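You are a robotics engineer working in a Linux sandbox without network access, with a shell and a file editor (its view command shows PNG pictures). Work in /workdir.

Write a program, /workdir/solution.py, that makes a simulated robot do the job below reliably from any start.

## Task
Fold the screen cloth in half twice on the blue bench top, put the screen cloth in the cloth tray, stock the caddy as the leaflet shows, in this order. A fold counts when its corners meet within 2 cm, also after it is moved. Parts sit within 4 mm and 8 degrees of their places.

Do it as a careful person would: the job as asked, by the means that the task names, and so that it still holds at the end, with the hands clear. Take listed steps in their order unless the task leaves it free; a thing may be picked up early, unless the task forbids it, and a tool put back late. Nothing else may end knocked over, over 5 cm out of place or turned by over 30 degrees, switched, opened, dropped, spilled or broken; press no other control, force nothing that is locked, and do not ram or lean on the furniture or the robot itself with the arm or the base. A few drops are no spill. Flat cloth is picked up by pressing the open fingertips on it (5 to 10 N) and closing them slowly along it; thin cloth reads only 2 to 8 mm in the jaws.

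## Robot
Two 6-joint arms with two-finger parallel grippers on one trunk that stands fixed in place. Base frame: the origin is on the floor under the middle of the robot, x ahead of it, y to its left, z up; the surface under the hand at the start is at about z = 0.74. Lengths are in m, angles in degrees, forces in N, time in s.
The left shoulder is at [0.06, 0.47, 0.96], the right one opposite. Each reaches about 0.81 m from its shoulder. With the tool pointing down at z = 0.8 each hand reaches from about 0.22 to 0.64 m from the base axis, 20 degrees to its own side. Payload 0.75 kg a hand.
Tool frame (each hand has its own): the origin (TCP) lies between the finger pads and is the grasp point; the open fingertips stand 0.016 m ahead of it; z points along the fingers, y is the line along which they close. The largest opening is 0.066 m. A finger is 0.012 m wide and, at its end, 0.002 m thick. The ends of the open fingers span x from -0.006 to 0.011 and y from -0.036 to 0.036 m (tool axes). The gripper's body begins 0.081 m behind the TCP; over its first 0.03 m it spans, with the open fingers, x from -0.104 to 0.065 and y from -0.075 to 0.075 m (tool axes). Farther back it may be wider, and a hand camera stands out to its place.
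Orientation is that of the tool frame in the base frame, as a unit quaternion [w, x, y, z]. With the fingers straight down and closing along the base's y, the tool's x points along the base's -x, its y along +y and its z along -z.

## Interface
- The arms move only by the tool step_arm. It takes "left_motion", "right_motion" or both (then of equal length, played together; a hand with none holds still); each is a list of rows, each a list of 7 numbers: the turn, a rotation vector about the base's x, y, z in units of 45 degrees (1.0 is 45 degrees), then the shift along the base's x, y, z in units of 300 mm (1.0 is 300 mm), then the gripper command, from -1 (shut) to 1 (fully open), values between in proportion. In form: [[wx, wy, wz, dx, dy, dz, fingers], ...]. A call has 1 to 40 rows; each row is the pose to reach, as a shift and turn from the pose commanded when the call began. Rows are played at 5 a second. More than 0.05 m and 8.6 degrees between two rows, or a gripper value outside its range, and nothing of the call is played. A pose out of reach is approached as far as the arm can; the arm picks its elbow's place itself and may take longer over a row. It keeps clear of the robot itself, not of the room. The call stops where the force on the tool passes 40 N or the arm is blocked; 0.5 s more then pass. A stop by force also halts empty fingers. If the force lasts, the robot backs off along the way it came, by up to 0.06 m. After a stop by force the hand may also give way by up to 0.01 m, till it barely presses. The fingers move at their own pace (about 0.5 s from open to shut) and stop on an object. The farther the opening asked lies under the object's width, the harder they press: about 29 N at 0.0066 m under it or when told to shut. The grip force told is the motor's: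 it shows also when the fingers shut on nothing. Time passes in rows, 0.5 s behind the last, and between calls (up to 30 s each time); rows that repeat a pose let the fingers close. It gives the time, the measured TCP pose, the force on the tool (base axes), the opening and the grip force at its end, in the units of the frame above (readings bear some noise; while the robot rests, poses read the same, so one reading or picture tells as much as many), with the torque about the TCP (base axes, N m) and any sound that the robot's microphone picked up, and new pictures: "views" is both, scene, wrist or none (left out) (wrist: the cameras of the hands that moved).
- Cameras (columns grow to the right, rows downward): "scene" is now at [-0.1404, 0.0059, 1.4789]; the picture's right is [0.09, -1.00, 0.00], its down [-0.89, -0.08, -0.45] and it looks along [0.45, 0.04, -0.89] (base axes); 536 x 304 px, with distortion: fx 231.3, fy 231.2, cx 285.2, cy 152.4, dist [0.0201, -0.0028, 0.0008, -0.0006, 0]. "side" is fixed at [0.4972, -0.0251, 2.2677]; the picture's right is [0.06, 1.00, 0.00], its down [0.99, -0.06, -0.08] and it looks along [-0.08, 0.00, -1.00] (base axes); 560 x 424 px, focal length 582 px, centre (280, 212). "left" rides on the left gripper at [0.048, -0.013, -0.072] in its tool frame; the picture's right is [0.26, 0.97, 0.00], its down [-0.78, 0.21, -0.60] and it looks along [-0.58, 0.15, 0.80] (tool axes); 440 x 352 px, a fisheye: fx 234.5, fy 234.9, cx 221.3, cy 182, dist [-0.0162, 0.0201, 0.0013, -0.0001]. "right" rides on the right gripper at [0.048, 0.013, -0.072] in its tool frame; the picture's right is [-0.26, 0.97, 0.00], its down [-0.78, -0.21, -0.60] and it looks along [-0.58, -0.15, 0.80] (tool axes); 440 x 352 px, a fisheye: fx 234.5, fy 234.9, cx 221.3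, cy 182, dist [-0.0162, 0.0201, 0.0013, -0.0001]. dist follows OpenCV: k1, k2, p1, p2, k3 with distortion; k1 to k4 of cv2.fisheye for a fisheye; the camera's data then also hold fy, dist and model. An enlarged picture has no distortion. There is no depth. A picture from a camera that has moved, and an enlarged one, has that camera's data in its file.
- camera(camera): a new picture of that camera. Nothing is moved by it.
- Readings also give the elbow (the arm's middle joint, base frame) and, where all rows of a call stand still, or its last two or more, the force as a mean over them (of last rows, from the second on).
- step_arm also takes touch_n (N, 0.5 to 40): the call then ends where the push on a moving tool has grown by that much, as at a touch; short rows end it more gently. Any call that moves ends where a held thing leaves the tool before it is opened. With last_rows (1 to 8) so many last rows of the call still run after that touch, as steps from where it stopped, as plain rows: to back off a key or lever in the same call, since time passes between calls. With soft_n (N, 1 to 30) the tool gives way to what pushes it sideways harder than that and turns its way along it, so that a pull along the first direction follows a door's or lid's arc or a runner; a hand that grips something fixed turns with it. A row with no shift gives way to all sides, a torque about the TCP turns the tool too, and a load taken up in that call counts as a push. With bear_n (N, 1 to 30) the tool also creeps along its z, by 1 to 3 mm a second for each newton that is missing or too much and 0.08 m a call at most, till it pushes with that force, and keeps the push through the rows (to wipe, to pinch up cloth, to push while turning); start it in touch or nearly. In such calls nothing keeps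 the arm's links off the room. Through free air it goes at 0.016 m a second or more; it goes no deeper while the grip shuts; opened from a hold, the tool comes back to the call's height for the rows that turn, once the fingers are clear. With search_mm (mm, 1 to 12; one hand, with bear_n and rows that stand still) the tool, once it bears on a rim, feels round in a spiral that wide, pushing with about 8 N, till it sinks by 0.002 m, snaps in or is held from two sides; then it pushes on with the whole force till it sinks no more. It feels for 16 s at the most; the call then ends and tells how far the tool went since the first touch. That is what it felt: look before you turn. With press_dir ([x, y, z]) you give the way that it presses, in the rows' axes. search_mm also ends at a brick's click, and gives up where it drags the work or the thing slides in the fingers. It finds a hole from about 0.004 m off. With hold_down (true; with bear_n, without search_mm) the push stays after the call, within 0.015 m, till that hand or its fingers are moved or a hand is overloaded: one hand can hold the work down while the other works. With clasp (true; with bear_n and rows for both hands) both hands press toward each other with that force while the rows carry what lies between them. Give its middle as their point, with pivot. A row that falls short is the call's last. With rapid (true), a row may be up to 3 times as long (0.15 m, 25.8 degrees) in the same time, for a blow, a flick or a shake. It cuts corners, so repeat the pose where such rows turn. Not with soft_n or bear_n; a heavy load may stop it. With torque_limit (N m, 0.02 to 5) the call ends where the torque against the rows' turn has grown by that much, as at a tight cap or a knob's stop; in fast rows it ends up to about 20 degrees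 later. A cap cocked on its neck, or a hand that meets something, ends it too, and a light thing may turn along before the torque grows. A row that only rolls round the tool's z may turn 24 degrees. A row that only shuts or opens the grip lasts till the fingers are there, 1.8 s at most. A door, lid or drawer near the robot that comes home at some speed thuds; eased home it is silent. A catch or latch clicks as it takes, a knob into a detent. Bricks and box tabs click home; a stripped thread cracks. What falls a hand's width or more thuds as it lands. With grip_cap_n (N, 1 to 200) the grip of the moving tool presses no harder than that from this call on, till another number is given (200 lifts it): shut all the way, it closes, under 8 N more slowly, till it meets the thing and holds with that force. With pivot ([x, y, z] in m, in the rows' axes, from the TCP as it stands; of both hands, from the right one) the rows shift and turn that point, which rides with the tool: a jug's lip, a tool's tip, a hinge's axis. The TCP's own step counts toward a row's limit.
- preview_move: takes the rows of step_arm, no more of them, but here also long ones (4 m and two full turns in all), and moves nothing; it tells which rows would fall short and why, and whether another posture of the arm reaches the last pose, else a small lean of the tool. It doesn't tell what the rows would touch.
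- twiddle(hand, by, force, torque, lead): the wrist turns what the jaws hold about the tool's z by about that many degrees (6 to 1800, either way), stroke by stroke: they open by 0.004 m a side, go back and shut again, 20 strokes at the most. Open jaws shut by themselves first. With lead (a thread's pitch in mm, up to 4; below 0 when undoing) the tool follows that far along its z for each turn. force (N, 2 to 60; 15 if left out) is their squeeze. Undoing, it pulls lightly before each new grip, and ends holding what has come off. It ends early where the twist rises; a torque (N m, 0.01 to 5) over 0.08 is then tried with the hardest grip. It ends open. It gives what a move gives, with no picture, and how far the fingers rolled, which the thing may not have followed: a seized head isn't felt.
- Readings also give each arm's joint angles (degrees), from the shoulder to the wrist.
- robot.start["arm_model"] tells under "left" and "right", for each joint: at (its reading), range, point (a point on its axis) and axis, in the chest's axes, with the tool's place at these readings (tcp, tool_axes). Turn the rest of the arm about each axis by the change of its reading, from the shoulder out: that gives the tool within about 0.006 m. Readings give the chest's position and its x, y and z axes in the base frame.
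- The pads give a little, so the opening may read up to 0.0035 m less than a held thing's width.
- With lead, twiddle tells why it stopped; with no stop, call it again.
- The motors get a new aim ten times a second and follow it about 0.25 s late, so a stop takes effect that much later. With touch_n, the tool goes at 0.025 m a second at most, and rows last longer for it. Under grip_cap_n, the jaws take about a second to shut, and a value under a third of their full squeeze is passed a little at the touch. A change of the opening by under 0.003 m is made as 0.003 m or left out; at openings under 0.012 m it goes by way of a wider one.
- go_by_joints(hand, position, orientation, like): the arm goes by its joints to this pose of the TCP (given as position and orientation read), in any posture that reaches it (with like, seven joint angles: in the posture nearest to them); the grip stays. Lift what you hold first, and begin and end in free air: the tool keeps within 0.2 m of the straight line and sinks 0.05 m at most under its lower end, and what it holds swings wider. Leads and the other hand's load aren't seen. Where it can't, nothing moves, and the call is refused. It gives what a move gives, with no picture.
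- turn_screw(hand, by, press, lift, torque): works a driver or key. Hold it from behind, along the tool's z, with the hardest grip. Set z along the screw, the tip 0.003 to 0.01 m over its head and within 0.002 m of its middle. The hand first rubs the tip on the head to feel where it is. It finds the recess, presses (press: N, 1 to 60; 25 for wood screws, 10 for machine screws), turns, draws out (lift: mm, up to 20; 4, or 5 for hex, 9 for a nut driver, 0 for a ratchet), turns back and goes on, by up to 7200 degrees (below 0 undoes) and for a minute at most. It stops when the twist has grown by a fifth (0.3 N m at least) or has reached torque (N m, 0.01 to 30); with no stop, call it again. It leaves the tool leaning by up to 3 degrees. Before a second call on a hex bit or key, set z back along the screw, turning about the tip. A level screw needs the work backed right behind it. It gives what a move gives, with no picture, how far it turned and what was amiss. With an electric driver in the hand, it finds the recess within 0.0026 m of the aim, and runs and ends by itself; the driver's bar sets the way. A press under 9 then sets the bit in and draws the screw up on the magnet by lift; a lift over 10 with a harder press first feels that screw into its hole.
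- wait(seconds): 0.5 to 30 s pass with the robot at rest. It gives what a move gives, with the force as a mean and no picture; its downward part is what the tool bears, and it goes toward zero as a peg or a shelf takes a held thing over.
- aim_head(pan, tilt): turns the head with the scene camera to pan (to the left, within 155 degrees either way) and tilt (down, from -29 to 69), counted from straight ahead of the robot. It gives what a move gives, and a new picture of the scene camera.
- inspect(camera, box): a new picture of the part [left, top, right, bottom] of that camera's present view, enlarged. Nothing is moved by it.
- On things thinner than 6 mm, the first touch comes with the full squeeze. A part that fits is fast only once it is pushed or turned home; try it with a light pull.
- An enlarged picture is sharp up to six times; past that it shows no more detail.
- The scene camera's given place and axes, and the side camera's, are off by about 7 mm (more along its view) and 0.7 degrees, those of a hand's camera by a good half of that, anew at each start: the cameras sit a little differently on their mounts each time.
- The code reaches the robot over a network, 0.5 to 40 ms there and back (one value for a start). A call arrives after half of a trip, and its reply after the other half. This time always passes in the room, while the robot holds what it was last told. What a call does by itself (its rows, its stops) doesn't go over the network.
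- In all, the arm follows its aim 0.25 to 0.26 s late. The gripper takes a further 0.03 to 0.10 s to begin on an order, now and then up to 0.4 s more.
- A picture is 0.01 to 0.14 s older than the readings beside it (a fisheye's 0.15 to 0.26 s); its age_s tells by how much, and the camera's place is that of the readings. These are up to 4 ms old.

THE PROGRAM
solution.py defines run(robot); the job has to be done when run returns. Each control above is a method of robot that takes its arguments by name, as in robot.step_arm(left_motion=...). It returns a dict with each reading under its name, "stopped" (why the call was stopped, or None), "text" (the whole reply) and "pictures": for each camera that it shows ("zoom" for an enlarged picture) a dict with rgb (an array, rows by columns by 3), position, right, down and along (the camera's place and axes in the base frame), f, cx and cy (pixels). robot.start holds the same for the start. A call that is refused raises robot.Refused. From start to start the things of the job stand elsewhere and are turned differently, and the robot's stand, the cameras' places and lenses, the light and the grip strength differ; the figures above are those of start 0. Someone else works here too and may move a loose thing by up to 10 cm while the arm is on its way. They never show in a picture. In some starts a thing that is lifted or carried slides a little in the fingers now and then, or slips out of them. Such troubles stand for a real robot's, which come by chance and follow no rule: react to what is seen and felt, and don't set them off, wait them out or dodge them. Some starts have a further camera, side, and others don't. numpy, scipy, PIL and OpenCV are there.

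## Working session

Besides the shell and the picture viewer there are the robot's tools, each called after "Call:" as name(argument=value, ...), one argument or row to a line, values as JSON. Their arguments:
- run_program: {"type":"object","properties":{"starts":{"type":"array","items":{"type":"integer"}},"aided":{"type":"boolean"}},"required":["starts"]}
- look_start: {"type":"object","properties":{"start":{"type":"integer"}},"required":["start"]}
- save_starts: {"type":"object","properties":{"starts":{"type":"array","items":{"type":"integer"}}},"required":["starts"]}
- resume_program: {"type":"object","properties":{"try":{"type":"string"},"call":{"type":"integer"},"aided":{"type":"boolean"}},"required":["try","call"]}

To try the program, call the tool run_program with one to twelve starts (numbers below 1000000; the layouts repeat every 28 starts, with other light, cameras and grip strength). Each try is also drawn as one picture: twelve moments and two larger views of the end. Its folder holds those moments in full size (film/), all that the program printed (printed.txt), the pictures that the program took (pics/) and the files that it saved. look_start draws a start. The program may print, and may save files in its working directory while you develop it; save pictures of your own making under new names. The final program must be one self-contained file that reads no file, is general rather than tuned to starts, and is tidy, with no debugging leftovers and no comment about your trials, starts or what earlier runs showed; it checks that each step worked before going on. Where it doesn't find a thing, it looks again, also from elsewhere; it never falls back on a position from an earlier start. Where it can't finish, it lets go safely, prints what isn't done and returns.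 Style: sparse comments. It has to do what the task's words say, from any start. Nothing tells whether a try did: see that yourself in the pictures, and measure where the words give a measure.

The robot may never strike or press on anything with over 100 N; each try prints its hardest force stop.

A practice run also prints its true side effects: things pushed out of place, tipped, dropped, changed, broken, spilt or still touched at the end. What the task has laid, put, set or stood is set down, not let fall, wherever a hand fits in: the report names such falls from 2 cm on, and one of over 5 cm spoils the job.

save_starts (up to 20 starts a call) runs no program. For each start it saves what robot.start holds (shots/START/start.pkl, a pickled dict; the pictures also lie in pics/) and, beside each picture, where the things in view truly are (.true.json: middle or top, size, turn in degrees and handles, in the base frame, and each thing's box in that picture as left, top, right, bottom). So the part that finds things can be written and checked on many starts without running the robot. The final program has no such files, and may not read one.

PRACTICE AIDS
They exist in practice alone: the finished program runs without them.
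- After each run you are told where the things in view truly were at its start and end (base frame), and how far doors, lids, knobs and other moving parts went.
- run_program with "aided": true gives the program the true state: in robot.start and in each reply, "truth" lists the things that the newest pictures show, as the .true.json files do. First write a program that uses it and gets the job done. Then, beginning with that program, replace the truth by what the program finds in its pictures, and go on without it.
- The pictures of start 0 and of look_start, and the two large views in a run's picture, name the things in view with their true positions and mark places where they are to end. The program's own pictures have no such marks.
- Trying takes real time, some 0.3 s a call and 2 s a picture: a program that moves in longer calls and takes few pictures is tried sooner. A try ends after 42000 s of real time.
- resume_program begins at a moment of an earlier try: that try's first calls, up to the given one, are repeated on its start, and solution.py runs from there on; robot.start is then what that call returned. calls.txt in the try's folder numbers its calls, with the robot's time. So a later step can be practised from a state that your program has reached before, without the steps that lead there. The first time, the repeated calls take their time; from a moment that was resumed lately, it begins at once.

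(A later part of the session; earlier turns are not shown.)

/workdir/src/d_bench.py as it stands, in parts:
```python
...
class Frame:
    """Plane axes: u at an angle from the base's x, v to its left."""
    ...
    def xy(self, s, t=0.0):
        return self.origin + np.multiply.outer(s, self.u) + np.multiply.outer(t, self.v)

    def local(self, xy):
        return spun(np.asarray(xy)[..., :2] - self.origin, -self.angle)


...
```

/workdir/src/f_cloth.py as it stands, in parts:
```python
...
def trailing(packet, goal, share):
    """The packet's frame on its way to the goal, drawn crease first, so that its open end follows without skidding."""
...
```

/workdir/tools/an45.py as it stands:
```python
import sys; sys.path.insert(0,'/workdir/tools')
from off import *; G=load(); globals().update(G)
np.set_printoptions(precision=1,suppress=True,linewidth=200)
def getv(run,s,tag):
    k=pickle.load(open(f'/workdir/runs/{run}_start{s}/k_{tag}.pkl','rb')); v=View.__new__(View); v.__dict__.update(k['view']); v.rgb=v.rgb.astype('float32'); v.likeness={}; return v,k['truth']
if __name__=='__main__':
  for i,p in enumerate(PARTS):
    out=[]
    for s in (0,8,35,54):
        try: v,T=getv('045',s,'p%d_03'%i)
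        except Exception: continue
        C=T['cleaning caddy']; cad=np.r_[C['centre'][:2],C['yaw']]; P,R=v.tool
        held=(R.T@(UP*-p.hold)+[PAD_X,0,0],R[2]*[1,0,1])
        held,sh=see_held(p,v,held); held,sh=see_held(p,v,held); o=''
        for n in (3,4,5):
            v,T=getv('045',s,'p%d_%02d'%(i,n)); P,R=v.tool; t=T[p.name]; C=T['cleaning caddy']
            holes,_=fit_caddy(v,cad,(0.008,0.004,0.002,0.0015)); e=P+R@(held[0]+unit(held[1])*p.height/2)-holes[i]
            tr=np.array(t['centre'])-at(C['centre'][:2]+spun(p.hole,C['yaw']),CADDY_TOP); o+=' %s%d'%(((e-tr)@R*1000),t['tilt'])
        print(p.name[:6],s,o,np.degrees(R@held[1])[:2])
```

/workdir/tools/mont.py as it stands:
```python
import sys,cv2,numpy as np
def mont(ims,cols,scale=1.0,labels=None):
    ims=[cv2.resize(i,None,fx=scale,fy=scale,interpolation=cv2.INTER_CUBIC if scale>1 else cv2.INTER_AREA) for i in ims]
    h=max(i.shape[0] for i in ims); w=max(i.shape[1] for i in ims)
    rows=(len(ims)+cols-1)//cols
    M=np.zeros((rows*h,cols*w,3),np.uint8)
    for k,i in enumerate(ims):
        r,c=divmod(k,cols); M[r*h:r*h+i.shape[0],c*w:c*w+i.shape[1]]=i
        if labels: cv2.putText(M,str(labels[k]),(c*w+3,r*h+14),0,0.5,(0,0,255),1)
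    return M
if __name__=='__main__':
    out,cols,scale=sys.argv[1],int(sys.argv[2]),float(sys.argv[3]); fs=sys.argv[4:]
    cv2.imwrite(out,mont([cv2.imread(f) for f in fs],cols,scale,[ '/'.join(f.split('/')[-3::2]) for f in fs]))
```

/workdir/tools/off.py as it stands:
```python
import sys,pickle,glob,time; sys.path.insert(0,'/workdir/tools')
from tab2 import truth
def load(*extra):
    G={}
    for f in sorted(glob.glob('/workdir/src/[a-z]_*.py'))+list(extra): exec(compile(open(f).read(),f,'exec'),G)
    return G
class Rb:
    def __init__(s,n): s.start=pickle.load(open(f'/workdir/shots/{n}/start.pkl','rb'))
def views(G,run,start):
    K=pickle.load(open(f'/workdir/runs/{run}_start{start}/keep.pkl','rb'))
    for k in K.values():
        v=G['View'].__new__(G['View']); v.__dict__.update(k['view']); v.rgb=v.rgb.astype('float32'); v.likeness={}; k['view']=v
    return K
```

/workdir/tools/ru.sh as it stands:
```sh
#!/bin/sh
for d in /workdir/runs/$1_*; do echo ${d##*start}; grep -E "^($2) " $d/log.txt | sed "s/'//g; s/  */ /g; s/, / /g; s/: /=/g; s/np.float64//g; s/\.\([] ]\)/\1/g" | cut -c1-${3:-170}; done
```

Call:
run_program(
  starts=[85,86,87,88,89,90,91,92],
  aided=true,
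)

```text
start 85: the program ran to its end; ended at 450 s after 291 calls; force stops 0; side effects: none; picture: runs/070_start85/film.png
truly, at the start (base frame, m): screen cloth middle [0.454, 0.068, 0.741], its own corners [[0.282, 0.191, 0.741], [0.33, -0.103, 0.741], [0.624, -0.05, 0.742], [0.576, 0.234, 0.741]], 100% lying open; blue bench top top [0.585, 0.025, 0.74], turned -90.0 degrees; cloth tray inside top [0.435, 0.36, 0.744], turned -90.0 degrees; cleaning caddy middle [0.59, -0.249, 0.754], turned -90.0 degrees; solvent bottle middle [0.393, -0.485, 0.793], turned -72.0 degrees; screen spray middle [0.276, -0.143, 0.794], turned -8.0 degrees; finger cot tube middle [0.443, -0.18, 0.775], turned 6.0 degrees; air blower middle [0.414, -0.249, 0.794], turned -133.0 degrees; swab tube middle [0.472, -0.348, 0.783], turned 159.0 degrees; lens brush middle [0.32, -0.318, 0.78], turned 58.0 degrees; inspection torch middle [0.305, -0.407, 0.782], turned 4.0 degrees; sticker tub middle [0.323, -0.252, 0.769], turned -159.0 degrees; leaflet middle [0.777, -0.223, 0.873], turned -90.0 degrees
truly, at the end (base frame, m): screen cloth middle [0.435, 0.371, 0.748], its own corners [[0.514, 0.329, 0.746], [0.524, 0.317, 0.752], [0.523, 0.323, 0.764], [0.505, 0.32, 0.745]], 27% lying open; blue bench top top [0.585, 0.025, 0.74], turned -90.0 degrees; cloth tray inside top [0.435, 0.36, 0.744], turned -90.0 degrees; cleaning caddy middle [0.59, -0.249, 0.754], turned -90.0 degrees; solvent bottle middle [0.62, -0.162, 0.798], turned -82.0 degrees; screen spray middle [0.62, -0.22, 0.799], turned -19.0 degrees; finger cot tube middle [0.621, -0.275, 0.78], turned 38.0 degrees; air blower middle [0.621, -0.335, 0.799], turned -152.0 degrees; swab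 tube middle [0.555, -0.162, 0.788], turned 174.0 degrees; lens brush middle [0.556, -0.221, 0.785], turned 94.0 degrees; inspection torch middle [0.558, -0.274, 0.787], turned 10.0 degrees; sticker tub middle [0.556, -0.335, 0.774], turned 178.0 degrees; cloth tray middle [0.435, 0.36, 0.752], turned -90.0 degrees; red lead middle [0.392, -0.915, 0.742]

start 86: the program ran to its end; ended at 417 s after 282 calls; force stops 0; side effects: none; picture: runs/070_start86/film.png
truly, at the start (base frame, m): screen cloth middle [0.481, -0.008, 0.741], its own corners [[0.313, 0.12, 0.741], [0.352, -0.175, 0.741], [0.647, -0.131, 0.742], [0.608, 0.154, 0.741]], 100% lying open; blue bench top top [0.585, -0.025, 0.74], turned -90.0 degrees; cloth tray inside top [0.435, 0.31, 0.744], turned -90.0 degrees; cleaning caddy middle [0.577, -0.279, 0.754], turned -90.0 degrees; solvent bottle middle [0.414, -0.362, 0.793], turned -158.0 degrees; screen spray middle [0.302, -0.28, 0.794], turned 130.0 degrees; finger cot tube middle [0.563, -0.492, 0.775], turned -1.0 degrees; air blower middle [0.291, -0.413, 0.794], turned 99.0 degrees; swab tube middle [0.467, -0.485, 0.783], turned -121.0 degrees; lens brush middle [0.428, -0.276, 0.78], turned -69.0 degrees; inspection torch middle [0.362, -0.579, 0.782], turned 43.0 degrees; sticker tub middle [0.374, -0.207, 0.769], turned -63.0 degrees; red lead middle [0.392, -0.965, 0.742]; cloth tray middle [0.435, 0.31, 0.752], turned -90.0 degrees; red power plug middle [0.54, -0.93, 0.745], turned -90.0 degrees; red usb plug middle [0.538, -1.0, 0.744], turned -90.0 degrees
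truly, at the end (base frame, m): screen cloth middle [0.434, 0.321, 0.748], its own corners [[0.496, 0.243, 0.746], [0.497, 0.245, 0.757], [0.5, 0.255, 0.76], [0.492, 0.245, 0.745]], 26% lying open; blue bench top top [0.585, -0.025, 0.74], turned -90.0 degrees; cloth tray inside top [0.435, 0.31, 0.744], turned -90.0 degrees; cleaning caddy middle [0.577, -0.279, 0.754], turned -90.0 degrees; solvent bottle middle [0.607, -0.19, 0.798], turned -168.0 degrees; screen spray middle [0.607, -0.249, 0.799], turned 114.0 degrees; finger cot tube middle [0.609, -0.303, 0.78], turned 58.0 degrees; air blower middle [0.608, -0.366, 0.799], turned 96.0 degrees; swab tube middle [0.542, -0.191, 0.788], turned -89.0 degrees; lens brush middle [0.543, -0.251, 0.785], turned -23.0 degrees; inspection torch middle [0.543, -0.304, 0.787], turned 81.0 degrees; sticker tub middle [0.545, -0.365, 0.774], turned -90.0 degrees; cloth tray middle [0.435, 0.31, 0.752], turned -90.0 degrees

start 87: the program ran to its end; ended at 394 s after 248 calls; force stops 0; side effects: none; picture: runs/070_start87/film.png
truly, at the start (base frame, m): screen cloth middle [0.457, 0.018, 0.741], its own corners [[0.303, 0.163, 0.741], [0.311, -0.135, 0.741], [0.61, -0.122, 0.742], [0.6, 0.167, 0.741]], 100% lying open; blue bench top top [0.585, -0.025, 0.74], turned -90.0 degrees; cloth tray inside top [0.435, 0.31, 0.744], turned -90.0 degrees; cleaning caddy middle [0.546, -0.325, 0.754], turned -91.0 degrees; solvent bottle middle [0.39, -0.497, 0.793], turned -140.0 degrees; screen spray middle [0.364, -0.224, 0.794], turned -172.0 degrees; finger cot tube middle [0.261, -0.328, 0.775], turned -76.0 degrees; air blower middle [0.297, -0.207, 0.794], turned 120.0 degrees; swab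 tube middle [0.43, -0.283, 0.783], turned -7.0 degrees; lens brush middle [0.446, -0.42, 0.78], turned -14.0 degrees; inspection torch middle [0.323, -0.293, 0.782], turned -31.0 degrees; sticker tub middle [0.348, -0.408, 0.769], turned 25.0 degrees; cloth tray middle [0.435, 0.31, 0.752], turned -90.0 degrees
truly, at the end (base frame, m): screen cloth middle [0.431, 0.341, 0.748], its own corners [[0.498, 0.266, 0.747], [0.497, 0.264, 0.756], [0.495, 0.273, 0.759], [0.493, 0.268, 0.745]], 27% lying open; blue bench top top [0.585, -0.025, 0.74], turned -90.0 degrees; cloth tray inside top [0.435, 0.31, 0.744], turned -90.0 degrees; cleaning caddy middle [0.546, -0.325, 0.754], turned -91.0 degrees; solvent bottle middle [0.578, -0.238, 0.798], turned -70.0 degrees; screen spray middle [0.577, -0.295, 0.799], turned 167.0 degrees; finger cot tube middle [0.577, -0.35, 0.78], turned -57.0 degrees; air blower middle [0.576, -0.413, 0.799], turned 76.0 degrees; swab tube middle [0.515, -0.237, 0.788], turned -7.0 degrees; lens brush middle [0.513, -0.296, 0.785], turned 50.0 degrees; inspection torch middle [0.512, -0.349, 0.787], turned -49.0 degrees; sticker tub middle [0.511, -0.41, 0.774], turned 21.0 degrees; cloth tray middle [0.435, 0.31, 0.752], turned -90.0 degrees

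start 88: the program ran to its end; ended at 433 s after 265 calls; force stops 0; side effects: none; picture: runs/070_start88/film.png
truly, at the start (base frame, m): screen cloth middle [0.408, 0.162, 0.741], its own corners [[0.249, 0.301, 0.741], [0.268, 0.004, 0.741], [0.566, 0.028, 0.742], [0.545, 0.316, 0.741]], 100% lying open; blue bench top top [0.535, 0.125, 0.74], turned -90.0 degrees; cloth tray inside top [0.385, 0.46, 0.744], turned -90.0 degrees; cleaning caddy middle [0.465, -0.237, 0.754], turned -92.0 degrees; solvent bottle middle [0.212, -0.112, 0.793], turned -21.0 degrees; screen spray middle [0.48, -0.032, 0.794], turned -90.0 degrees; finger cot tube middle [0.293, -0.414, 0.775], turned 147.0 degrees; air blower middle [0.338, -0.203, 0.794], turned -84.0 degrees; swab tube middle [0.289, -0.329, 0.783], turned 60.0 degrees; lens brush middle [0.314, -0.14, 0.78], turned -93.0 degrees; inspection torch middle [0.256, -0.038, 0.782], turned 156.0 degrees; sticker tub middle [0.225, -0.371, 0.769], turned -43.0 degrees; leaflet middle [0.702, -0.089, 0.873], turned -78.0 degrees; cloth tray middle [0.385, 0.46, 0.752], turned -90.0 degrees
truly, at the end (base frame, m): screen cloth middle [0.387, 0.493, 0.751], its own corners [[0.459, 0.42, 0.746], [0.461, 0.416, 0.762], [0.379, 0.545, 0.776], [0.45, 0.424, 0.745]], 24% lying open; blue bench top top [0.535, 0.125, 0.74], turned -90.0 degrees; cloth tray inside top [0.385, 0.46, 0.744], turned -90.0 degrees; cleaning caddy middle [0.465, -0.237, 0.754], turned -92.0 degrees; solvent bottle middle [0.497, -0.149, 0.798], turned 59.0 degrees; screen spray middle [0.497, -0.21, 0.799], turned -105.0 degrees; finger cot tube middle [0.494, -0.263, 0.78], turned -155.0 degrees; air blower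 middle [0.494, -0.324, 0.799], turned -122.0 degrees; swab tube middle [0.434, -0.149, 0.788], turned 70.0 degrees; lens brush middle [0.432, -0.207, 0.785], turned -82.0 degrees; inspection torch middle [0.431, -0.261, 0.787], turned 120.0 degrees; sticker tub middle [0.428, -0.322, 0.774], turned -21.0 degrees; cloth tray middle [0.385, 0.46, 0.752], turned -90.0 degrees; red lead middle [0.342, -0.815, 0.742]; red power plug middle [0.49, -0.78, 0.745], turned -90.0 degrees; red usb plug middle [0.488, -0.85, 0.744], turned -90.0 degrees

start 89: the program ran to its end; ended at 425 s after 261 calls; force stops 0; side effects: none; picture: runs/070_start89/film.png
truly, at the start (base frame, m): screen cloth middle [0.521, -0.015, 0.741], its own corners [[0.369, 0.131, 0.741], [0.374, -0.166, 0.741], [0.672, -0.156, 0.742], [0.665, 0.132, 0.741]], 100% lying open; blue bench top top [0.635, -0.025, 0.74], turned -90.0 degrees; cloth tray inside top [0.485, 0.31, 0.744], turned -90.0 degrees; cleaning caddy middle [0.605, -0.385, 0.754], turned -91.0 degrees; solvent bottle middle [0.486, -0.205, 0.793], turned -89.0 degrees; screen spray middle [0.385, -0.201, 0.794], turned -32.0 degrees; finger cot tube middle [0.404, -0.441, 0.775], turned -43.0 degrees; air blower middle [0.486, -0.332, 0.794], turned 82.0 degrees; swab tube middle [0.344, -0.476, 0.783], turned 170.0 degrees; lens brush middle [0.526, -0.542, 0.78], turned -161.0 degrees; inspection torch middle [0.494, -0.4, 0.782], turned 153.0 degrees; sticker tub middle [0.381, -0.376, 0.769], turned -63.0 degrees; cloth tray middle [0.485, 0.31, 0.752], turned -90.0 degrees
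truly, at the end (base frame, m): screen cloth middle [0.485, 0.321, 0.748], its own corners [[0.546, 0.242, 0.747], [0.548, 0.244, 0.755], [0.55, 0.254, 0.761], [0.543, 0.245, 0.745]], 26% lying open; blue bench top top [0.635, -0.025, 0.74], turned -90.0 degrees; cloth tray inside top [0.485, 0.31, 0.744], turned -90.0 degrees; cleaning caddy middle [0.605, -0.385, 0.754], turned -91.0 degrees; solvent bottle middle [0.637, -0.298, 0.798], turned -123.0 degrees; screen spray middle [0.635, -0.356, 0.799], turned -61.0 degrees; finger cot tube middle [0.635, -0.41, 0.78], turned 4.0 degrees; air blower middle [0.634, -0.473, 0.799], turned 14.0 degrees; swab tube middle [0.572, -0.297, 0.788], turned -171.0 degrees; lens brush middle [0.571, -0.356, 0.785], turned -78.0 degrees; inspection torch middle [0.571, -0.411, 0.787], turned 153.0 degrees; sticker tub middle [0.57, -0.472, 0.774], turned -79.0 degrees; cloth tray middle [0.485, 0.31, 0.752], turned -90.0 degrees

start 90: the program ran to its end; ended at 436 s after 279 calls; force stops 0; side effects: none; picture: runs/070_start90/film.png
truly, at the start (base frame, m): screen cloth middle [0.444, 0.119, 0.741], its own corners [[0.29, 0.263, 0.741], [0.299, -0.034, 0.741], [0.597, -0.02, 0.742], [0.587, 0.268, 0.741]], 100% lying open; blue bench top top [0.585, 0.075, 0.74], turned -90.0 degrees; cloth tray inside top [0.435, 0.41, 0.744], turned -90.0 degrees; cleaning caddy middle [0.524, -0.254, 0.754], turned -99.0 degrees; solvent bottle middle [0.371, -0.22, 0.793], turned -8.0 degrees; screen spray middle [0.424, -0.088, 0.794], turned -69.0 degrees; finger cot tube middle [0.331, -0.1, 0.775], turned 79.0 degrees; air blower middle [0.31, -0.399, 0.794], turned 13.0 degrees; swab tube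 middle [0.398, -0.156, 0.783], turned -130.0 degrees; lens brush middle [0.26, -0.294, 0.78], turned 160.0 degrees; inspection torch middle [0.283, -0.069, 0.782], turned -93.0 degrees; sticker tub middle [0.288, -0.167, 0.769], turned 164.0 degrees; cloth tray middle [0.435, 0.41, 0.752], turned -90.0 degrees
truly, at the end (base frame, m): screen cloth middle [0.433, 0.433, 0.748], its own corners [[0.503, 0.363, 0.747], [0.503, 0.363, 0.755], [0.502, 0.365, 0.759], [0.5, 0.366, 0.745]], 25% lying open; blue bench top top [0.585, 0.075, 0.74], turned -90.0 degrees; cloth tray inside top [0.435, 0.41, 0.744], turned -90.0 degrees; cleaning caddy middle [0.524, -0.254, 0.754], turned -99.0 degrees; solvent bottle middle [0.568, -0.172, 0.798], turned 14.0 degrees; screen spray middle [0.558, -0.231, 0.799], turned -91.0 degrees; finger cot tube middle [0.55, -0.282, 0.78], turned 147.0 degrees; air blower middle [0.541, -0.344, 0.799], turned 12.0 degrees; swab tube middle [0.505, -0.161, 0.788], turned -138.0 degrees; lens brush middle [0.494, -0.219, 0.785], turned 179.0 degrees; inspection torch middle [0.487, -0.274, 0.787], turned -126.0 degrees; sticker tub middle [0.477, -0.332, 0.774], turned 129.0 degrees; cloth tray middle [0.435, 0.41, 0.752], turned -90.0 degrees; red lead middle [0.392, -0.865, 0.742]; red power plug middle [0.54, -0.83, 0.745], turned -90.0 degrees

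start 91: the program ran to its end; ended at 402 s after 262 calls; force stops 0; side effects: none; picture: runs/070_start91/film.png
truly, at the start (base frame, m): screen cloth middle [0.418, 0.014, 0.741], its own corners [[0.25, 0.142, 0.741], [0.289, -0.153, 0.741], [0.584, -0.109, 0.742], [0.545, 0.177, 0.741]], 100% lying open; blue bench top top [0.535, -0.025, 0.74], turned -90.0 degrees; cloth tray inside top [0.385, 0.31, 0.744], turned -90.0 degrees; cleaning caddy middle [0.491, -0.402, 0.754], turned -100.0 degrees; solvent bottle middle [0.251, -0.336, 0.793], turned -157.0 degrees; screen spray middle [0.341, -0.402, 0.794], turned 72.0 degrees; finger cot tube middle [0.331, -0.223, 0.775], turned -139.0 degrees; air blower middle [0.351, -0.326, 0.794], turned -103.0 degrees; swab tube middle [0.206, -0.4, 0.783], turned 161.0 degrees; lens brush middle [0.498, -0.223, 0.78], turned -71.0 degrees; inspection torch middle [0.243, -0.488, 0.782], turned -122.0 degrees; sticker tub middle [0.27, -0.187, 0.769], turned 3.0 degrees; cloth tray middle [0.385, 0.31, 0.752], turned -90.0 degrees
truly, at the end (base frame, m): screen cloth middle [0.375, 0.326, 0.75], its own corners [[0.439, 0.254, 0.745], [0.441, 0.253, 0.746], [0.441, 0.253, 0.751], [0.405, 0.251, 0.745]], 25% lying open; blue bench top top [0.535, -0.025, 0.74], turned -90.0 degrees; cloth tray inside top [0.385, 0.31, 0.744], turned -90.0 degrees; cleaning caddy middle [0.491, -0.402, 0.754], turned -100.0 degrees; solvent bottle middle [0.536, -0.319, 0.798], turned -144.0 degrees; screen spray middle [0.526, -0.378, 0.799], turned 69.0 degrees; finger cot tube middle [0.517, -0.432, 0.78], turned -137.0 degrees; air blower middle [0.507, -0.493, 0.799], turned -132.0 degrees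; swab tube middle [0.471, -0.31, 0.788], turned -174.0 degrees; lens brush middle [0.463, -0.368, 0.785], turned -36.0 degrees; inspection torch middle [0.454, -0.421, 0.787], turned -109.0 degrees; sticker tub middle [0.443, -0.481, 0.774], turned -56.0 degrees; cloth tray middle [0.385, 0.31, 0.752], turned -90.0 degrees

start 92: the program ran to its end; ended at 319 s after 189 calls; force stops 0; side effects: none; picture: runs/070_start92/film.png
truly, at the start (base frame, m): screen cloth middle [0.482, 0.098, 0.741], its own corners [[0.336, 0.251, 0.741], [0.329, -0.047, 0.741], [0.627, -0.049, 0.742], [0.632, 0.239, 0.741]], 99% lying open; blue bench top top [0.585, 0.075, 0.74], turned -90.0 degrees; cloth tray inside top [0.435, 0.41, 0.744], turned -90.0 degrees; cleaning caddy middle [0.576, -0.251, 0.754], turned -91.0 degrees; solvent bottle middle [0.423, -0.086, 0.793], turned 175.0 degrees; screen spray middle [0.421, -0.44, 0.794], turned -120.0 degrees; finger cot tube middle [0.366, -0.113, 0.775], turned -18.0 degrees; air blower middle [0.34, -0.398, 0.794], turned -88.0 degrees; swab tube middle [0.439, -0.245, 0.783], turned -105.0 degrees; lens brush middle [0.369, -0.183, 0.78], turned 39.0 degrees; inspection torch middle [0.273, -0.37, 0.782], turned 85.0 degrees; sticker tub middle [0.3, -0.183, 0.769], turned -180.0 degrees
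truly, at the end (base frame, m): screen cloth middle [0.423, 0.415, 0.748], its own corners [[0.507, 0.361, 0.746], [0.508, 0.359, 0.753], [0.504, 0.366, 0.759], [0.501, 0.363, 0.745]], 26% lying open; blue bench top top [0.585, 0.075, 0.74], turned -90.0 degrees; cloth tray inside top [0.435, 0.41, 0.744], turned -90.0 degrees; cleaning caddy middle [0.576, -0.251, 0.754], turned -91.0 degrees; solvent bottle middle [0.341, -0.264, 0.793], turned 159.0 degrees; screen spray middle [0.606, -0.223, 0.799], turned -100.0 degrees; finger cot tube middle [0.366, -0.113, 0.775], turned -18.0 degrees; air blower middle [0.34, -0.398, 0.794], turned -88.0 degrees; swab tube middle [0.439, -0.245, 0.783], turned -105.0 degrees; lens brush middle [0.369, -0.183, 0.78], turned 39.0 degrees; inspection torch middle [0.273, -0.37, 0.782], turned 85.0 degrees; sticker tub middle [0.3, -0.183, 0.769], turned -180.0 degrees; cloth tray middle [0.435, 0.41, 0.752], turned -90.0 degrees; red lead middle [0.392, -0.865, 0.742]; red power plug middle [0.54, -0.83, 0.745], turned -90.0 degrees
Stopped: an arm was held up on its way. Not done: stocking the solvent bottle, stocking the air blower, stocking the finger cot tube, stocking the sticker tub, stocking the inspection torch, stocking the lens brush, stocking the swab tube.
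```

```bash
cd /workdir; tools/ru.sh 070 'C (f1|f2|tap|seen|hold|down|pinched)|R|FAILED|MOVED|STOP|SHORT|P trouble' 150
```

```text
85
STOP call 46 stopped in row 5 (left hand)=the held thing left the tool; the commanded pose is now the measured one
STOP call 62 stopped in row 5 (right hand)=the held thing left the tool; the commanded pose is now the measured one
C f1 #75 (6 2 2) (4 5 2) c3,c2 (141 69) (-155 62) [-154.3 68.4] [149.1 72.1] [nan 1.7]
C f2 #96 (1 5 2) (10 5 16) (-5 3 19) max 20 top 21 c3 (86 65 0) 
C tap #102 (1 5 2) (14 7 9) (-0 3 15) max 18 top 21 c3 (86 65 0) 
C seen #105 (1 5 2) (14 7 9) (-0 3 15) max 18 top 21 c3 (86 65 0) [99.1 71 ] [-14 -2]
C pinched #111 (1 4 1) (14 7 8) (-8 -3 22) max 28 top 39 c3 (82 66 0) 2.4
C seen #117 (1 4 2) (16 7 8) (2 6 13) max 19 top 20 c3 (82 66 0) [96.6 72.5] [-31 -1.5]
C pinched #124 (1 5 2) (16 9 8) (-19 5 28) max 41 top 41 c3 (78 67 0) 2.4
C seen #130 (2 5 1) (19 10 6) (17 9 18) max 26 top 21 c3 (78 67 0) [95.9 78.5] [-0.5 0 ]
C hold #141 (2 5 1) (18 10 6) (15 9 17) max 25 top 25 c3 (79 67 0) [-37.1 6.3] 5.7
C down #145 (-10 8 1) (2 18 7) (-4 18 18) max 26 top 41 c3 (61 72 4) 5.1
C seen #151 (-9 9 1) (3 19 7) (-3 18 19) max 26 top 31 c3 (61 71 4) [68.5 85.5] [-1 1.5]
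R cloth max 26 xy 19 off (0 11 4) | parts ok ok ok ok ok ok ok ok
86
C f1 #56 (51 47 0) (2 1 2) c3,c2 (99 21) (-151 65) [-149.4 66.3] [150.6 66.9] [nan 5]
C f2 #78 (47 47 0) (46 45 12) (43 43 15) max 67 top 22 c3 (87 18 0) 
C tap #84 (46 47 0) (50 46 8) (46 45 12) max 68 top 21 c3 (87 18 0) 
C seen #87 (46 47 0) (50 46 8) (46 45 12) max 68 top 21 c3 (87 18 0) [135.4 63.7] [-2.5 0 ]
C hold #98 (46 48 0) (49 47 8) (45 45 12) max 68 top 24 c3 (90 18 0) [-39.2 4.8] 12.9
C down #102 (2 4 1) (-0 4 12) (-10 7 15) max 19 top 41 c3 (88 57 4) 10.3
C seen #108 (2 4 1) (-0 5 12) (-10 8 15) max 20 top 22 c3 (84 57 4) [86 62.3] [-12.5 3.5]
R cloth max 20 xy 13 off (-1 11 4) | parts ok ok ok ok ok ok ok ok
87
STOP call 46 stopped in row 3 (right hand)=the held thing left the tool; the commanded pose is now the measured one
C f1 #58 (6 7 1) (5 9 2) c3,c2 (145 62) (-153 61) [-152 71.5] [152.5 71.8] [ nan -0.4]
C f2 #79 (2 8 1) (1 5 16) (-6 -2 19) max 22 top 21 c3 (132 65 0) 
C tap #86 (2 8 1) (6 5 11) (-1 -2 16) max 18 top 21 c3 (132 65 0) 
C seen #89 (2 8 1) (6 5 11) (-1 -2 16) max 18 top 21 c3 (132 65 0) [137.2 69.4] [-6 0.5]
C hold #100 (2 6 1) (6 3 11) (-3 -2 16) max 18 top 24 c3 (133 65 0) [-43 3.3] 13.3
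C down #104 (3 5 1) (3 4 11) (-9 3 15) max 19 top 38 c3 (83 57 4) 10.1
C seen #110 (2 5 2) (4 4 11) (-5 2 14) max 15 top 21 c3 (64 58 4) [67.8 62 ] [-8 0.5]
R cloth max 15 xy 9 off (-4 31 4) | parts ok ok ok ok ok ok ok ok
88
SHORT call 61 f reach approached as far as the arm can=row 1 (row 1=joint 2 at its end (1 is at the shoulder); short by 0.003 m and 1.0 degrees)
C f1 #70 (12 4 2) (10 21 0) c3,c2 (140 67) (-157 54) [-146.2 76 ] [152.8 73 ] [ nan -3.7]
C f2 #91 (10 7 2) (9 4 18) (-133 -71 21) max 164 top 41 c3 (80 62 0) 
C tap #98 (10 7 2) (11 4 18) (-133 -71 21) max 164 top 41 c3 (80 62 0) 
C seen #101 (10 7 2) (11 4 18) (-133 -71 21) max 164 top 41 c3 (80 62 0) [88.7 66.7] [-0.5 0 ]
C hold #112 (9 7 2) (11 6 17) (-89 -79 21) max 131 top 42 c3 (79 62 0) [-35.4 5.4] 10.1
C down #116 (4 10 2) (9 11 17) (-71 -70 21) max 114 top 51 c3 (57 62 4) 5.2
C seen #122 (4 9 1) (8 11 17) (-121 -72 31) max 153 top 48 c3 (56 64 4) [62 73] [0 0]
R cloth max 153 xy 153 off (2 33 7) | parts ok ok ok ok ok ok ok ok
89
C f1 #74 (3 5 1) (2 1 2) c3,c2 (152 50) (-146 67) [-145 67.9] [155.6 57.9] [ nan 13.7]
C f2 #95 (1 6 1) (-4 6 15) (-11 4 22) max 25 top 23 c3 (104 51 0) 
C tap #101 (1 6 1) (1 6 10) (-2 5 15) max 16 top 20 c3 (104 51 0) 
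C seen #104 (1 6 1) (1 6 10) (-2 5 15) max 16 top 20 c3 (104 51 0) [103.3 55.8] [-3.3 0.5]
C hold #115 (1 6 1) (1 6 10) (-3 6 15) max 16 top 22 c3 (105 51 0) [-41 4.1] 13.1
C down #119 (2 3 2) (1 5 10) (-8 6 16) max 19 top 44 c3 (86 58 4) 9.9
C seen #125 (3 3 2) (1 5 10) (-9 7 16) max 20 top 27 c3 (86 58 4) [88 63.5] [-11 2.8]
R cloth max 20 xy 13 off (0 11 4) | parts ok ok ok ok ok ok ok ok
90
STOP call 61 stopped in row 1 (left hand)=the held thing left the tool; the commanded pose is now the measured one
C f1 #77 (6 4 2) (5 4 2) c3,c2 (144 65) (-154 66) [-152.2 70.2] [149.5 71.3] [nan 2.2]
C f2 #98 (1 5 2) (5 2 15) (-3 0 20) max 20 top 21 c3 (66 72 0) 
C tap #104 (1 5 2) (9 3 10) (3 2 15) max 15 top 20 c3 (66 72 0) 
C seen #107 (1 5 2) (9 3 10) (3 2 15) max 15 top 20 c3 (66 72 0) [73.5 75.2] [-5 -0.2]
C hold #118 (2 5 2) (8 2 10) (3 1 15) max 15 top 21 c3 (66 72 0) [-44.2 6.9] 15.8
C down #122 (3 3 2) (3 3 9) (1 2 15) max 15 top 41 c3 (64 66 4) 5.0
C seen #128 (3 3 2) (3 3 10) (1 2 14) max 14 top 21 c3 (63 66 4) [66.5 68.5] [-1.8 0 ]
R cloth max 14 xy 4 off (-2 23 4) | parts ok ok ok ok ok ok ok ok
91
C f1 #54 (4 5 1) (2 2 2) c3,c2 (142 63) (-155 64) [-153.5 67 ] [147.9 69.6] [nan 3.1]
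C f2 #76 (2 7 1) (6 8 13) (1 3 19) max 19 top 24 c3 (128 62 0) 
C tap #82 (2 7 1) (8 9 9) (7 3 15) max 17 top 23 c3 (128 62 0) 
C seen #85 (2 7 1) (8 9 9) (7 3 15) max 17 top 23 c3 (128 62 0) [134.6 69.2] [-0.5 -0.5]
C hold #96 (3 4 1) (10 6 9) (6 1 15) max 16 top 36 c3 (136 58 0) [-35.6 3.5] 9.2
C down #100 (-3 33 -1) (-2 36 0) (-3 35 5) max 36 top 50 c3 (79 21 5) 4.0
C seen #106 (-3 34 0) (-2 36 1) (-2 36 6) max 37 top 28 c3 (80 21 4) [78.5 56 ] [-0.5 0 ]
STOP call 135 stopped in row 5 (right hand)=the held thing left the tool; the commanded pose is now the measured one
P trouble #135 an arm was held up on its way true [-286.8 -12.5] z-29 t0
R cloth max 37 xy 36 off (-10 16 6) | parts ok ok ok ok ok ok ok ok
92
STOP call 41 stopped in row 4 (right hand)=the held thing left the tool; the commanded pose is now the measured one
P trouble #41 an arm was held up on its way true [-187.5 81.4] z-29 t0
C f1 #84 (4 5 1) (2 7 1) c3,c2 (143 64) (-154 63) [-153.9 70.9] [149.8 71.2] [nan 2.8]
C f2 #105 (0 6 1) (2 5 13) (-4 -2 19) max 20 top 20 c3 (84 76 0) 
C tap #111 (0 6 1) (4 5 8) (2 -1 15) max 16 top 18 c3 (84 76 0) 
C seen #114 (0 6 1) (4 5 8) (2 -1 15) max 16 top 18 c3 (84 76 0) [88.8 79.8] [-2.3 -1.5]
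C hold #125 (1 6 1) (5 6 8) (-1 0 15) max 15 top 27 c3 (85 74 0) [-33.4 5 ] 12.4
C down #129 (2 6 1) (3 7 8) (-4 3 14) max 15 top 38 c3 (73 66 4) 8.5
C seen #135 (2 6 1) (4 7 8) (-3 3 14) max 15 top 22 c3 (69 67 4) [73 70.8] [-6.8 -2.2]
SHORT call 162 ch approached as far as the arm can=row 9 (row 9=the arm cant take that pose from this posture; short by 0.019 m and 2.0 degrees)
P trouble #162 an arm was held up on its way true [-267.5 -100.6] z-29 t0
SHORT call 169  approached as far as the arm can=row 14 (row 14=the arm cant take that pose from this posture; short by 0.007 m and 1.0 degrees)
P trouble #169 an arm was held up on its way true [-267.5 -100.6] z-29 t0
SHORT call 176  approached as far as the arm can=row 14 (row 14=the arm cant take that pose from this posture; short by 0.008 m and 2.0 degrees)
P trouble #176 an arm was held up on its way true [-267.5 -100.6] z-29 t0
SHORT call 183  approached as far as the arm can=row 14 (row 14=the arm cant take that pose from this posture; short by 0.006 m and 1.0 degrees)
P trouble #183 an arm was held up on its way true [-267.5 -100.6] z-29 t0
FAILED #185 an arm was held up on its way
R cloth max 15 xy 8 off (-12 5 4) | parts ok true [-267.5 -100.6] z-29 t0 true [-265.5 -59.8] z-29 t0 true [-240.6 163.9] z-29 t0 true [-240 154] z-29
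```

```bash
cd /workdir; for s in 86 88 91; do echo $s; grep -vE "^(P|N (others|rings|---|gap|tray|parts)|R)" runs/070_start$s/log.txt | sed "s/  */ /g" | cut -c1-190 | head -24; ls runs/070_start$s | grep -E "^s_(0[4-9]|10)" | tr '\n' ' '; done
```

```text
86
N plan #34 [407. 83.8] -3.2 18.8 []
N pinch #48 [0.0027, 0.0023] [-0.3 -1.7 0.1 -0.4 0.4 0.3] [ 2.1 0.5 0.4 -0.2 0.3 -0.5]
N laid #52 [0.0023, 0.0023]
C f1 #56 (51 47 0) (2 1 2) c3,c2 (99 21) (-151 65) [-149.4 66.3] [150.6 66.9] [nan 5.]
N near #59 [-149.4 66.3]
N land #65 [-5.4 2.6] None 3.6 3.1
C take #68 (47 47 0) (-1 -0 3) c3,c2 (87 18) (-125 64) 4.6 26.9
C far #71 (46 47 0) (-1 -0 3) c3,c2 (87 18) (26 65) [135.8 66.9] [135.9 64.4]
C f2 #78 (47 47 0) (46 45 12) (43 43 15) max 67 top 22 c3 (87 18 0) 
N sweep #81 [-0.5 0.1 -1.6]
N pressed #83 3.3
C tap #84 (46 47 0) (50 46 8) (46 45 12) max 68 top 21 c3 (87 18 0) 
C seen #87 (46 47 0) (50 46 8) (46 45 12) max 68 top 21 c3 (87 18 0) [135.4 63.7] [-2.5 0. ]
SAVE packet 89
N crease #91 -145.3
N land #96 [-9.1 -5.5] -9.1 1.7 -4.9
C land #96 (46 47 0) (50 46 8) (46 44 12) max 68 top 21 c3 (87 18 0) 
C hold #98 (46 48 0) (49 47 8) (45 45 12) max 68 top 24 c3 (90 18 0) [-39.2 4.8] 12.9
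C mid #100 (50 45 0) (53 42 8) (50 42 11) max 68 top 65 c3 (28 12 0) 10.3
C down #102 (2 4 1) (-0 4 12) (-10 7 15) max 19 top 41 c3 (88 57 4) 10.3
SAVE tray 106
C seen #108 (2 4 1) (-0 5 12) (-10 8 15) max 20 top 22 c3 (84 57 4) [86. 62.3] [-12.5 3.5]
s_040z.png s_056z.png s_057z.png s_059l.png s_065l.png s_068l.png s_069z.png s_071l.png s_072z.png s_079z.png s_085z.png s_087l.png s_088z.png s_091l.png s_096l.png s_097z.png s_099z.png s_101z.png s_103z.png s_108l.png s_109z.png 88
N plan #34 [437. 123.6] 11.8 19.0 ['screen spray']
N plan #48 [437. 123.6] 11.8 19.0 []
SHORT call 61 f reach, approached as far as the arm can: row 1 (row 1: joint 2 at its end (1 is at the shoulder); short by 0.003 m and 1.0 degrees)
N pinch #62 [0.0025, 0.0023] [-0.1 -0.7 0.2 0.2 0.2 0.1] [ 0.6 5.6 0.6 0.3 1.1 -0.4]
N laid #66 [0.0023, 0.0021]
C f1 #70 (12 4 2) (10 21 0) c3,c2 (140 67) (-157 54) [-146.2 76. ] [152.8 73. ] [ nan -3.7]
N near #73 [-146.5 76.8]
N land #78 [-4.8 1.9] None 3.9 2.9
C take #81 (7 8 2) (40 34 60) c3,c2 (80 62) (-214 39) 2.3 75.1
C far #84 (9 7 2) (83 84 72) c3,c2 (80 62) (-106 -15) [89.8 73. ] [90. 70.2]
C f2 #91 (10 7 2) (9 4 18) (-133 -71 21) max 164 top 41 c3 (80 62 0) 
N sweep #94 [-1.4 -0.5 -0.8]
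N pressed #97 3.4
C tap #98 (10 7 2) (11 4 18) (-133 -71 21) max 164 top 41 c3 (80 62 0) 
C seen #101 (10 7 2) (11 4 18) (-133 -71 21) max 164 top 41 c3 (80 62 0) [88.7 66.7] [-0.5 0. ]
SAVE packet 103
N crease #105 -139.7
N land #110 [-9.6 -6.7] None 1.3 -5.3
C land #110 (10 7 2) (11 4 17) (-111 -70 25) max 145 top 42 c3 (80 62 0) 
C hold #112 (9 7 2) (11 6 17) (-89 -79 21) max 131 top 42 c3 (79 62 0) [-35.4 5.4] 10.1
C mid #114 (8 8 2) (13 6 17) (-59 -74 53) max 117 top 71 c3 (55 61 0) 5.2
C down #116 (4 10 2) (9 11 17) (-71 -70 21) max 114 top 51 c3 (57 62 4) 5.2
SAVE tray 120
C seen #122 (4 9 1) (8 11 17) (-121 -72 31) max 153 top 48 c3 (56 64 4) [62. 73.] [0. 0.]
s_041r.png s_048z.png s_050z.png s_051l.png s_052r.png s_054z.png s_070z.png s_071z.png s_073l.png s_078l.png s_081l.png s_082z.png s_084l.png s_085z.png s_092z.png s_099z.png s_101l.png s_102z.png s_105l.png 91
N plan #34 [407. 81.4] -3.2 18.8 []
N pinch #46 [0.0025, 0.0023] [ 1.3 -1.2 -0.4 0.1 0.6 0.4] [ 2. 1. 2.1 0. 0.4 -0.5]
N laid #50 [0.0023, 0.0021]
C f1 #54 (4 5 1) (2 2 2) c3,c2 (142 63) (-155 64) [-153.5 67. ] [147.9 69.6] [nan 3.1]
N near #57 [-153.6 65.8]
N land #63 [-5.4 4.3] None 2.7 3.3
C take #66 (2 6 0) (-7 -2 9) c3,c2 (128 62) (-127 66) 4.8 26.9
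C far #69 (2 6 0) (-7 -2 9) c3,c2 (128 62) (23 68) [133. 69.6] [132.1 67.7]
C f2 #76 (2 7 1) (6 8 13) (1 3 19) max 19 top 24 c3 (128 62 0) 
N sweep #79 [-0.2 0.1 -0.1]
N pressed #81 4.9
C tap #82 (2 7 1) (8 9 9) (7 3 15) max 17 top 23 c3 (128 62 0) 
C seen #85 (2 7 1) (8 9 9) (7 3 15) max 17 top 23 c3 (128 62 0) [134.6 69.2] [-0.5 -0.5]
SAVE packet 87
N crease #89 -142.0
N land #94 [-10.1 -5.8] None 1.3 -5.0
C land #94 (2 7 1) (8 9 9) (7 3 15) max 17 top 23 c3 (128 62 0) 
C hold #96 (3 4 1) (10 6 9) (6 1 15) max 16 top 36 c3 (136 58 0) [-35.6 3.5] 9.2
C mid #98 (3 5 1) (4 4 10) (1 2 15) max 15 top 76 c3 (75 57 0) 4.2
C down #100 (-3 33 -1) (-2 36 0) (-3 35 5) max 36 top 50 c3 (79 21 5) 4.0
SAVE tray 104
C seen #106 (-3 34 0) (-2 36 1) (-2 36 6) max 37 top 28 c3 (80 21 4) [78.5 56. ] [-0.5 0. ]
STOP call 135 stopped in row 5 (right hand): the held thing left the tool; the commanded pose is now the measured one
s_040z.png s_054z.png s_055z.png s_057l.png s_063l.png s_066l.png s_067z.png s_069l.png s_070z.png s_077z.png s_083z.png s_085l.png s_086z.png s_089l.png s_094l.png s_095z.png s_097z.png s_099z.png s_101z.png s_106l.png s_107z.png 
```

```bash
cd /workdir/runs && python3 ../tools/mont.py /tmp/m.png 4 0.72 070_start86/s_{056z,071l,087l,108l}.png 070_start88/s_{070z,073l,078l,081l}.png 070_start91/s_{097z,099z,101z,106l}.png 070_start85/s_{104l,105l,116l,117l,129l,130l}.png 2>&1 | tail -1; ls 070_start85 | grep -E "s_1[0-3].l"
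```

```text
s_105l.png
s_117l.png
s_130l.png
s_134l.png
s_139l.png
```

```bash
cd /workdir/runs && python3 ../tools/mont.py /tmp/m.png 4 0.8 070_start86/s_{056z,071l,087l,108l}.png 070_start88/s_{070z,073l,078l,081l}.png 070_start91/s_{097z,099z,101z,106l}.png 070_start85/s_{105l,117l,130l,151l}.png 2>&1 | tail -1
```

```text
(no output)
```

View /tmp/m.png

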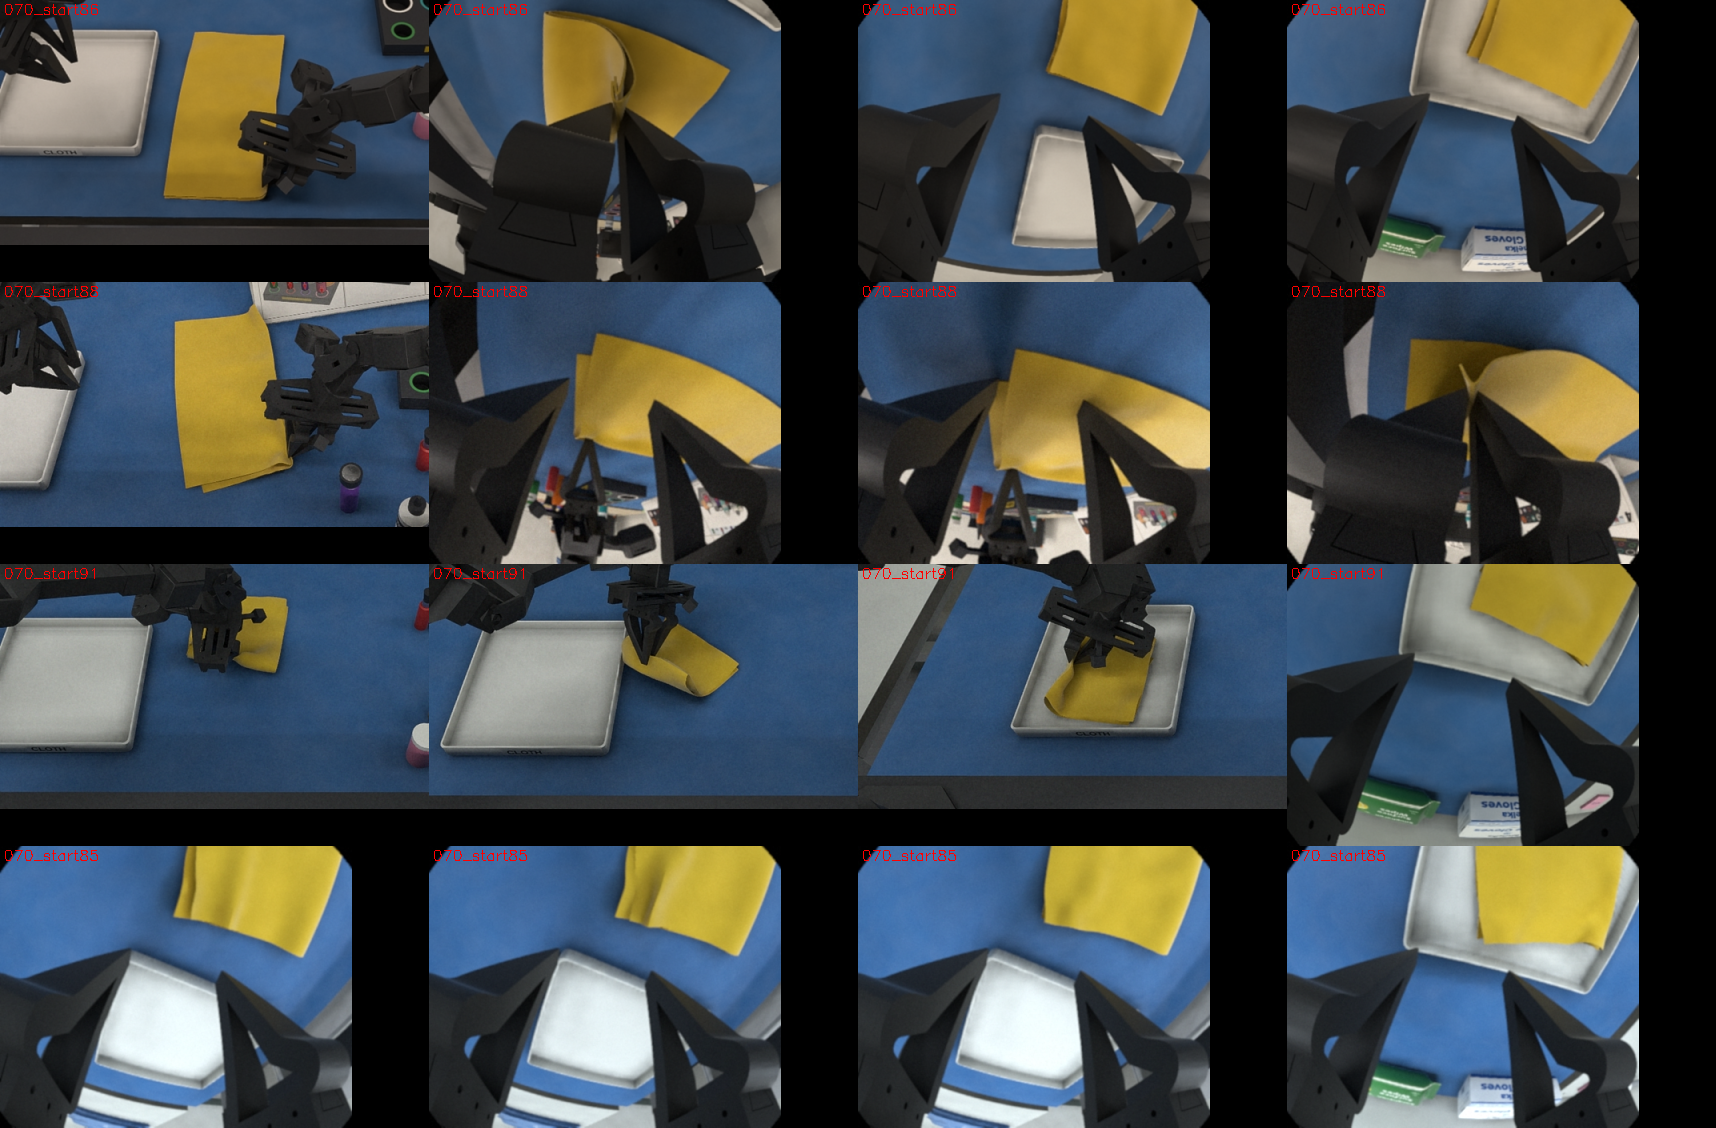

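```bash
cd /workdir/tools && cat > an75.py <<'E'
from an45 import *
def state(f):
    d=pickle.load(open(f,'rb')); fr=Frame(d['more'][0][1]['origin'],d['more'][0][1]['angle']); tr=Frame(d['tray'][1]['origin'],d['tray'][1]['angle'])
    return d,fr,d['more'][1][1],tr
if __name__=='__main__':
  for f in sorted(glob.glob('/workdir/runs/0[57][01]_*/state_packet.pkl')):
    d,fr,corner,tr=state(f)
    packet, goal = Frame(fr.xy(*corner - 0.074), fr.angle), Frame(tr.xy(0, 0.022), tr.angle - 90)
    o=''
    for s in (-0.074,0,0.074):
        for k in np.linspace(0,1,200):
            p=trailing(packet,goal,k)
            if tr.local(p.xy(s,0.074))[1]>-0.11: o+=' %.2f:%.0f'%(k,p.angle-goal.angle); break
    print(f.split('/')[3],'packet in tray',tr.local(packet.origin)*1000,'ang %.0f'%(fr.angle-tr.angle),'edge %.0f'%(1000*(d['edge']-tr.origin[0])),'tray',tr.origin*1000,o)
E
python3 an75.py; grep -h "C mid" ../runs/070_*/log.txt | cut -c1-100
```

```text
051_start74 packet in tray [ -11.7 -267.1] ang 12 edge -200 tray [440. 407.]  0.17:60 0.48:11 0.80:0
051_start75 packet in tray [   7.1 -289.8] ang 15 edge -200 tray [440. 406.]  0.21:49 0.51:13 0.79:4
051_start76 packet in tray [  62.9 -244.3] ang 11 edge -149 tray [385. 361.]  0.18:70 0.31:53 0.67:24
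051_start77 packet in tray [  40.8 -364.5] ang 17 edge -150 tray [386. 507.]  0.40:22 0.60:13 0.80:8
070_start85 packet in tray [  17.7 -241. ] ang 11 edge -197 tray [433. 366.]  0.15:72 0.29:47 0.75:8
070_start86 packet in tray [  36.5 -235.4] ang -3 edge -198 tray [433.9 305.8]  0.13:68 0.30:47 0.71:15
070_start87 packet in tray [  38.8 -233.4] ang -3 edge -195 tray [431. 308.]  0.13:69 0.29:48 0.70:16
070_start88 packet in tray [  68.9 -334.5] ang 12 edge -148 tray [384. 454.]  0.35:34 0.55:23 0.77:14
070_start89 packet in tray [ -15.7 -237.6] ang 0 edge -200 tray [482. 309.]  0.12:67 0.34:25 0.79:-0
070_start90 packet in tray [  14.1 -268.8] ang 21 edge -198 tray [434. 406.]  0.19:63 0.42:24 0.77:6
070_start91 packet in tray [  85.3 -235.8] ang -3 edge -146 tray [382. 309.]  0.15:68 0.31:54 0.63:33
070_start92 packet in tray [   8.2 -285.5] ang 12 edge -199 tray [435. 413.]  0.20:50 0.50:14 0.79:4
C mid #143 (0 5 1) (14 14 8) (10 14 18) max 25 top 65 c3 (57 63 0) 5.4
C mid #100 (50 45 0) (53 42 8) (50 42 11) max 68 top 65 c3 (28 12 0) 10.3
C mid #102 (4 4 2) (9 1 10) (1 -4 15) max 16 top 65 c3 (78 54 0) 10.8
C mid #114 (8 8 2) (13 6 17) (-59 -74 53) max 117 top 71 c3 (55 61 0) 5.2
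C mid #117 (9 2 2) (10 2 11) (8 2 15) max 17 top 63 c3 (80 43 0) 9.9
C mid #120 (3 4 2) (5 1 10) (2 1 15) max 15 top 61 c3 (68 53 0) 5.0
C mid #98 (3 5 1) (4 4 10) (1 2 15) max 15 top 76 c3 (75 57 0) 4.2
C mid #127 (2 6 1) (6 6 8) (-1 0 15) max 15 top 60 c3 (72 68 0) 10.5
```

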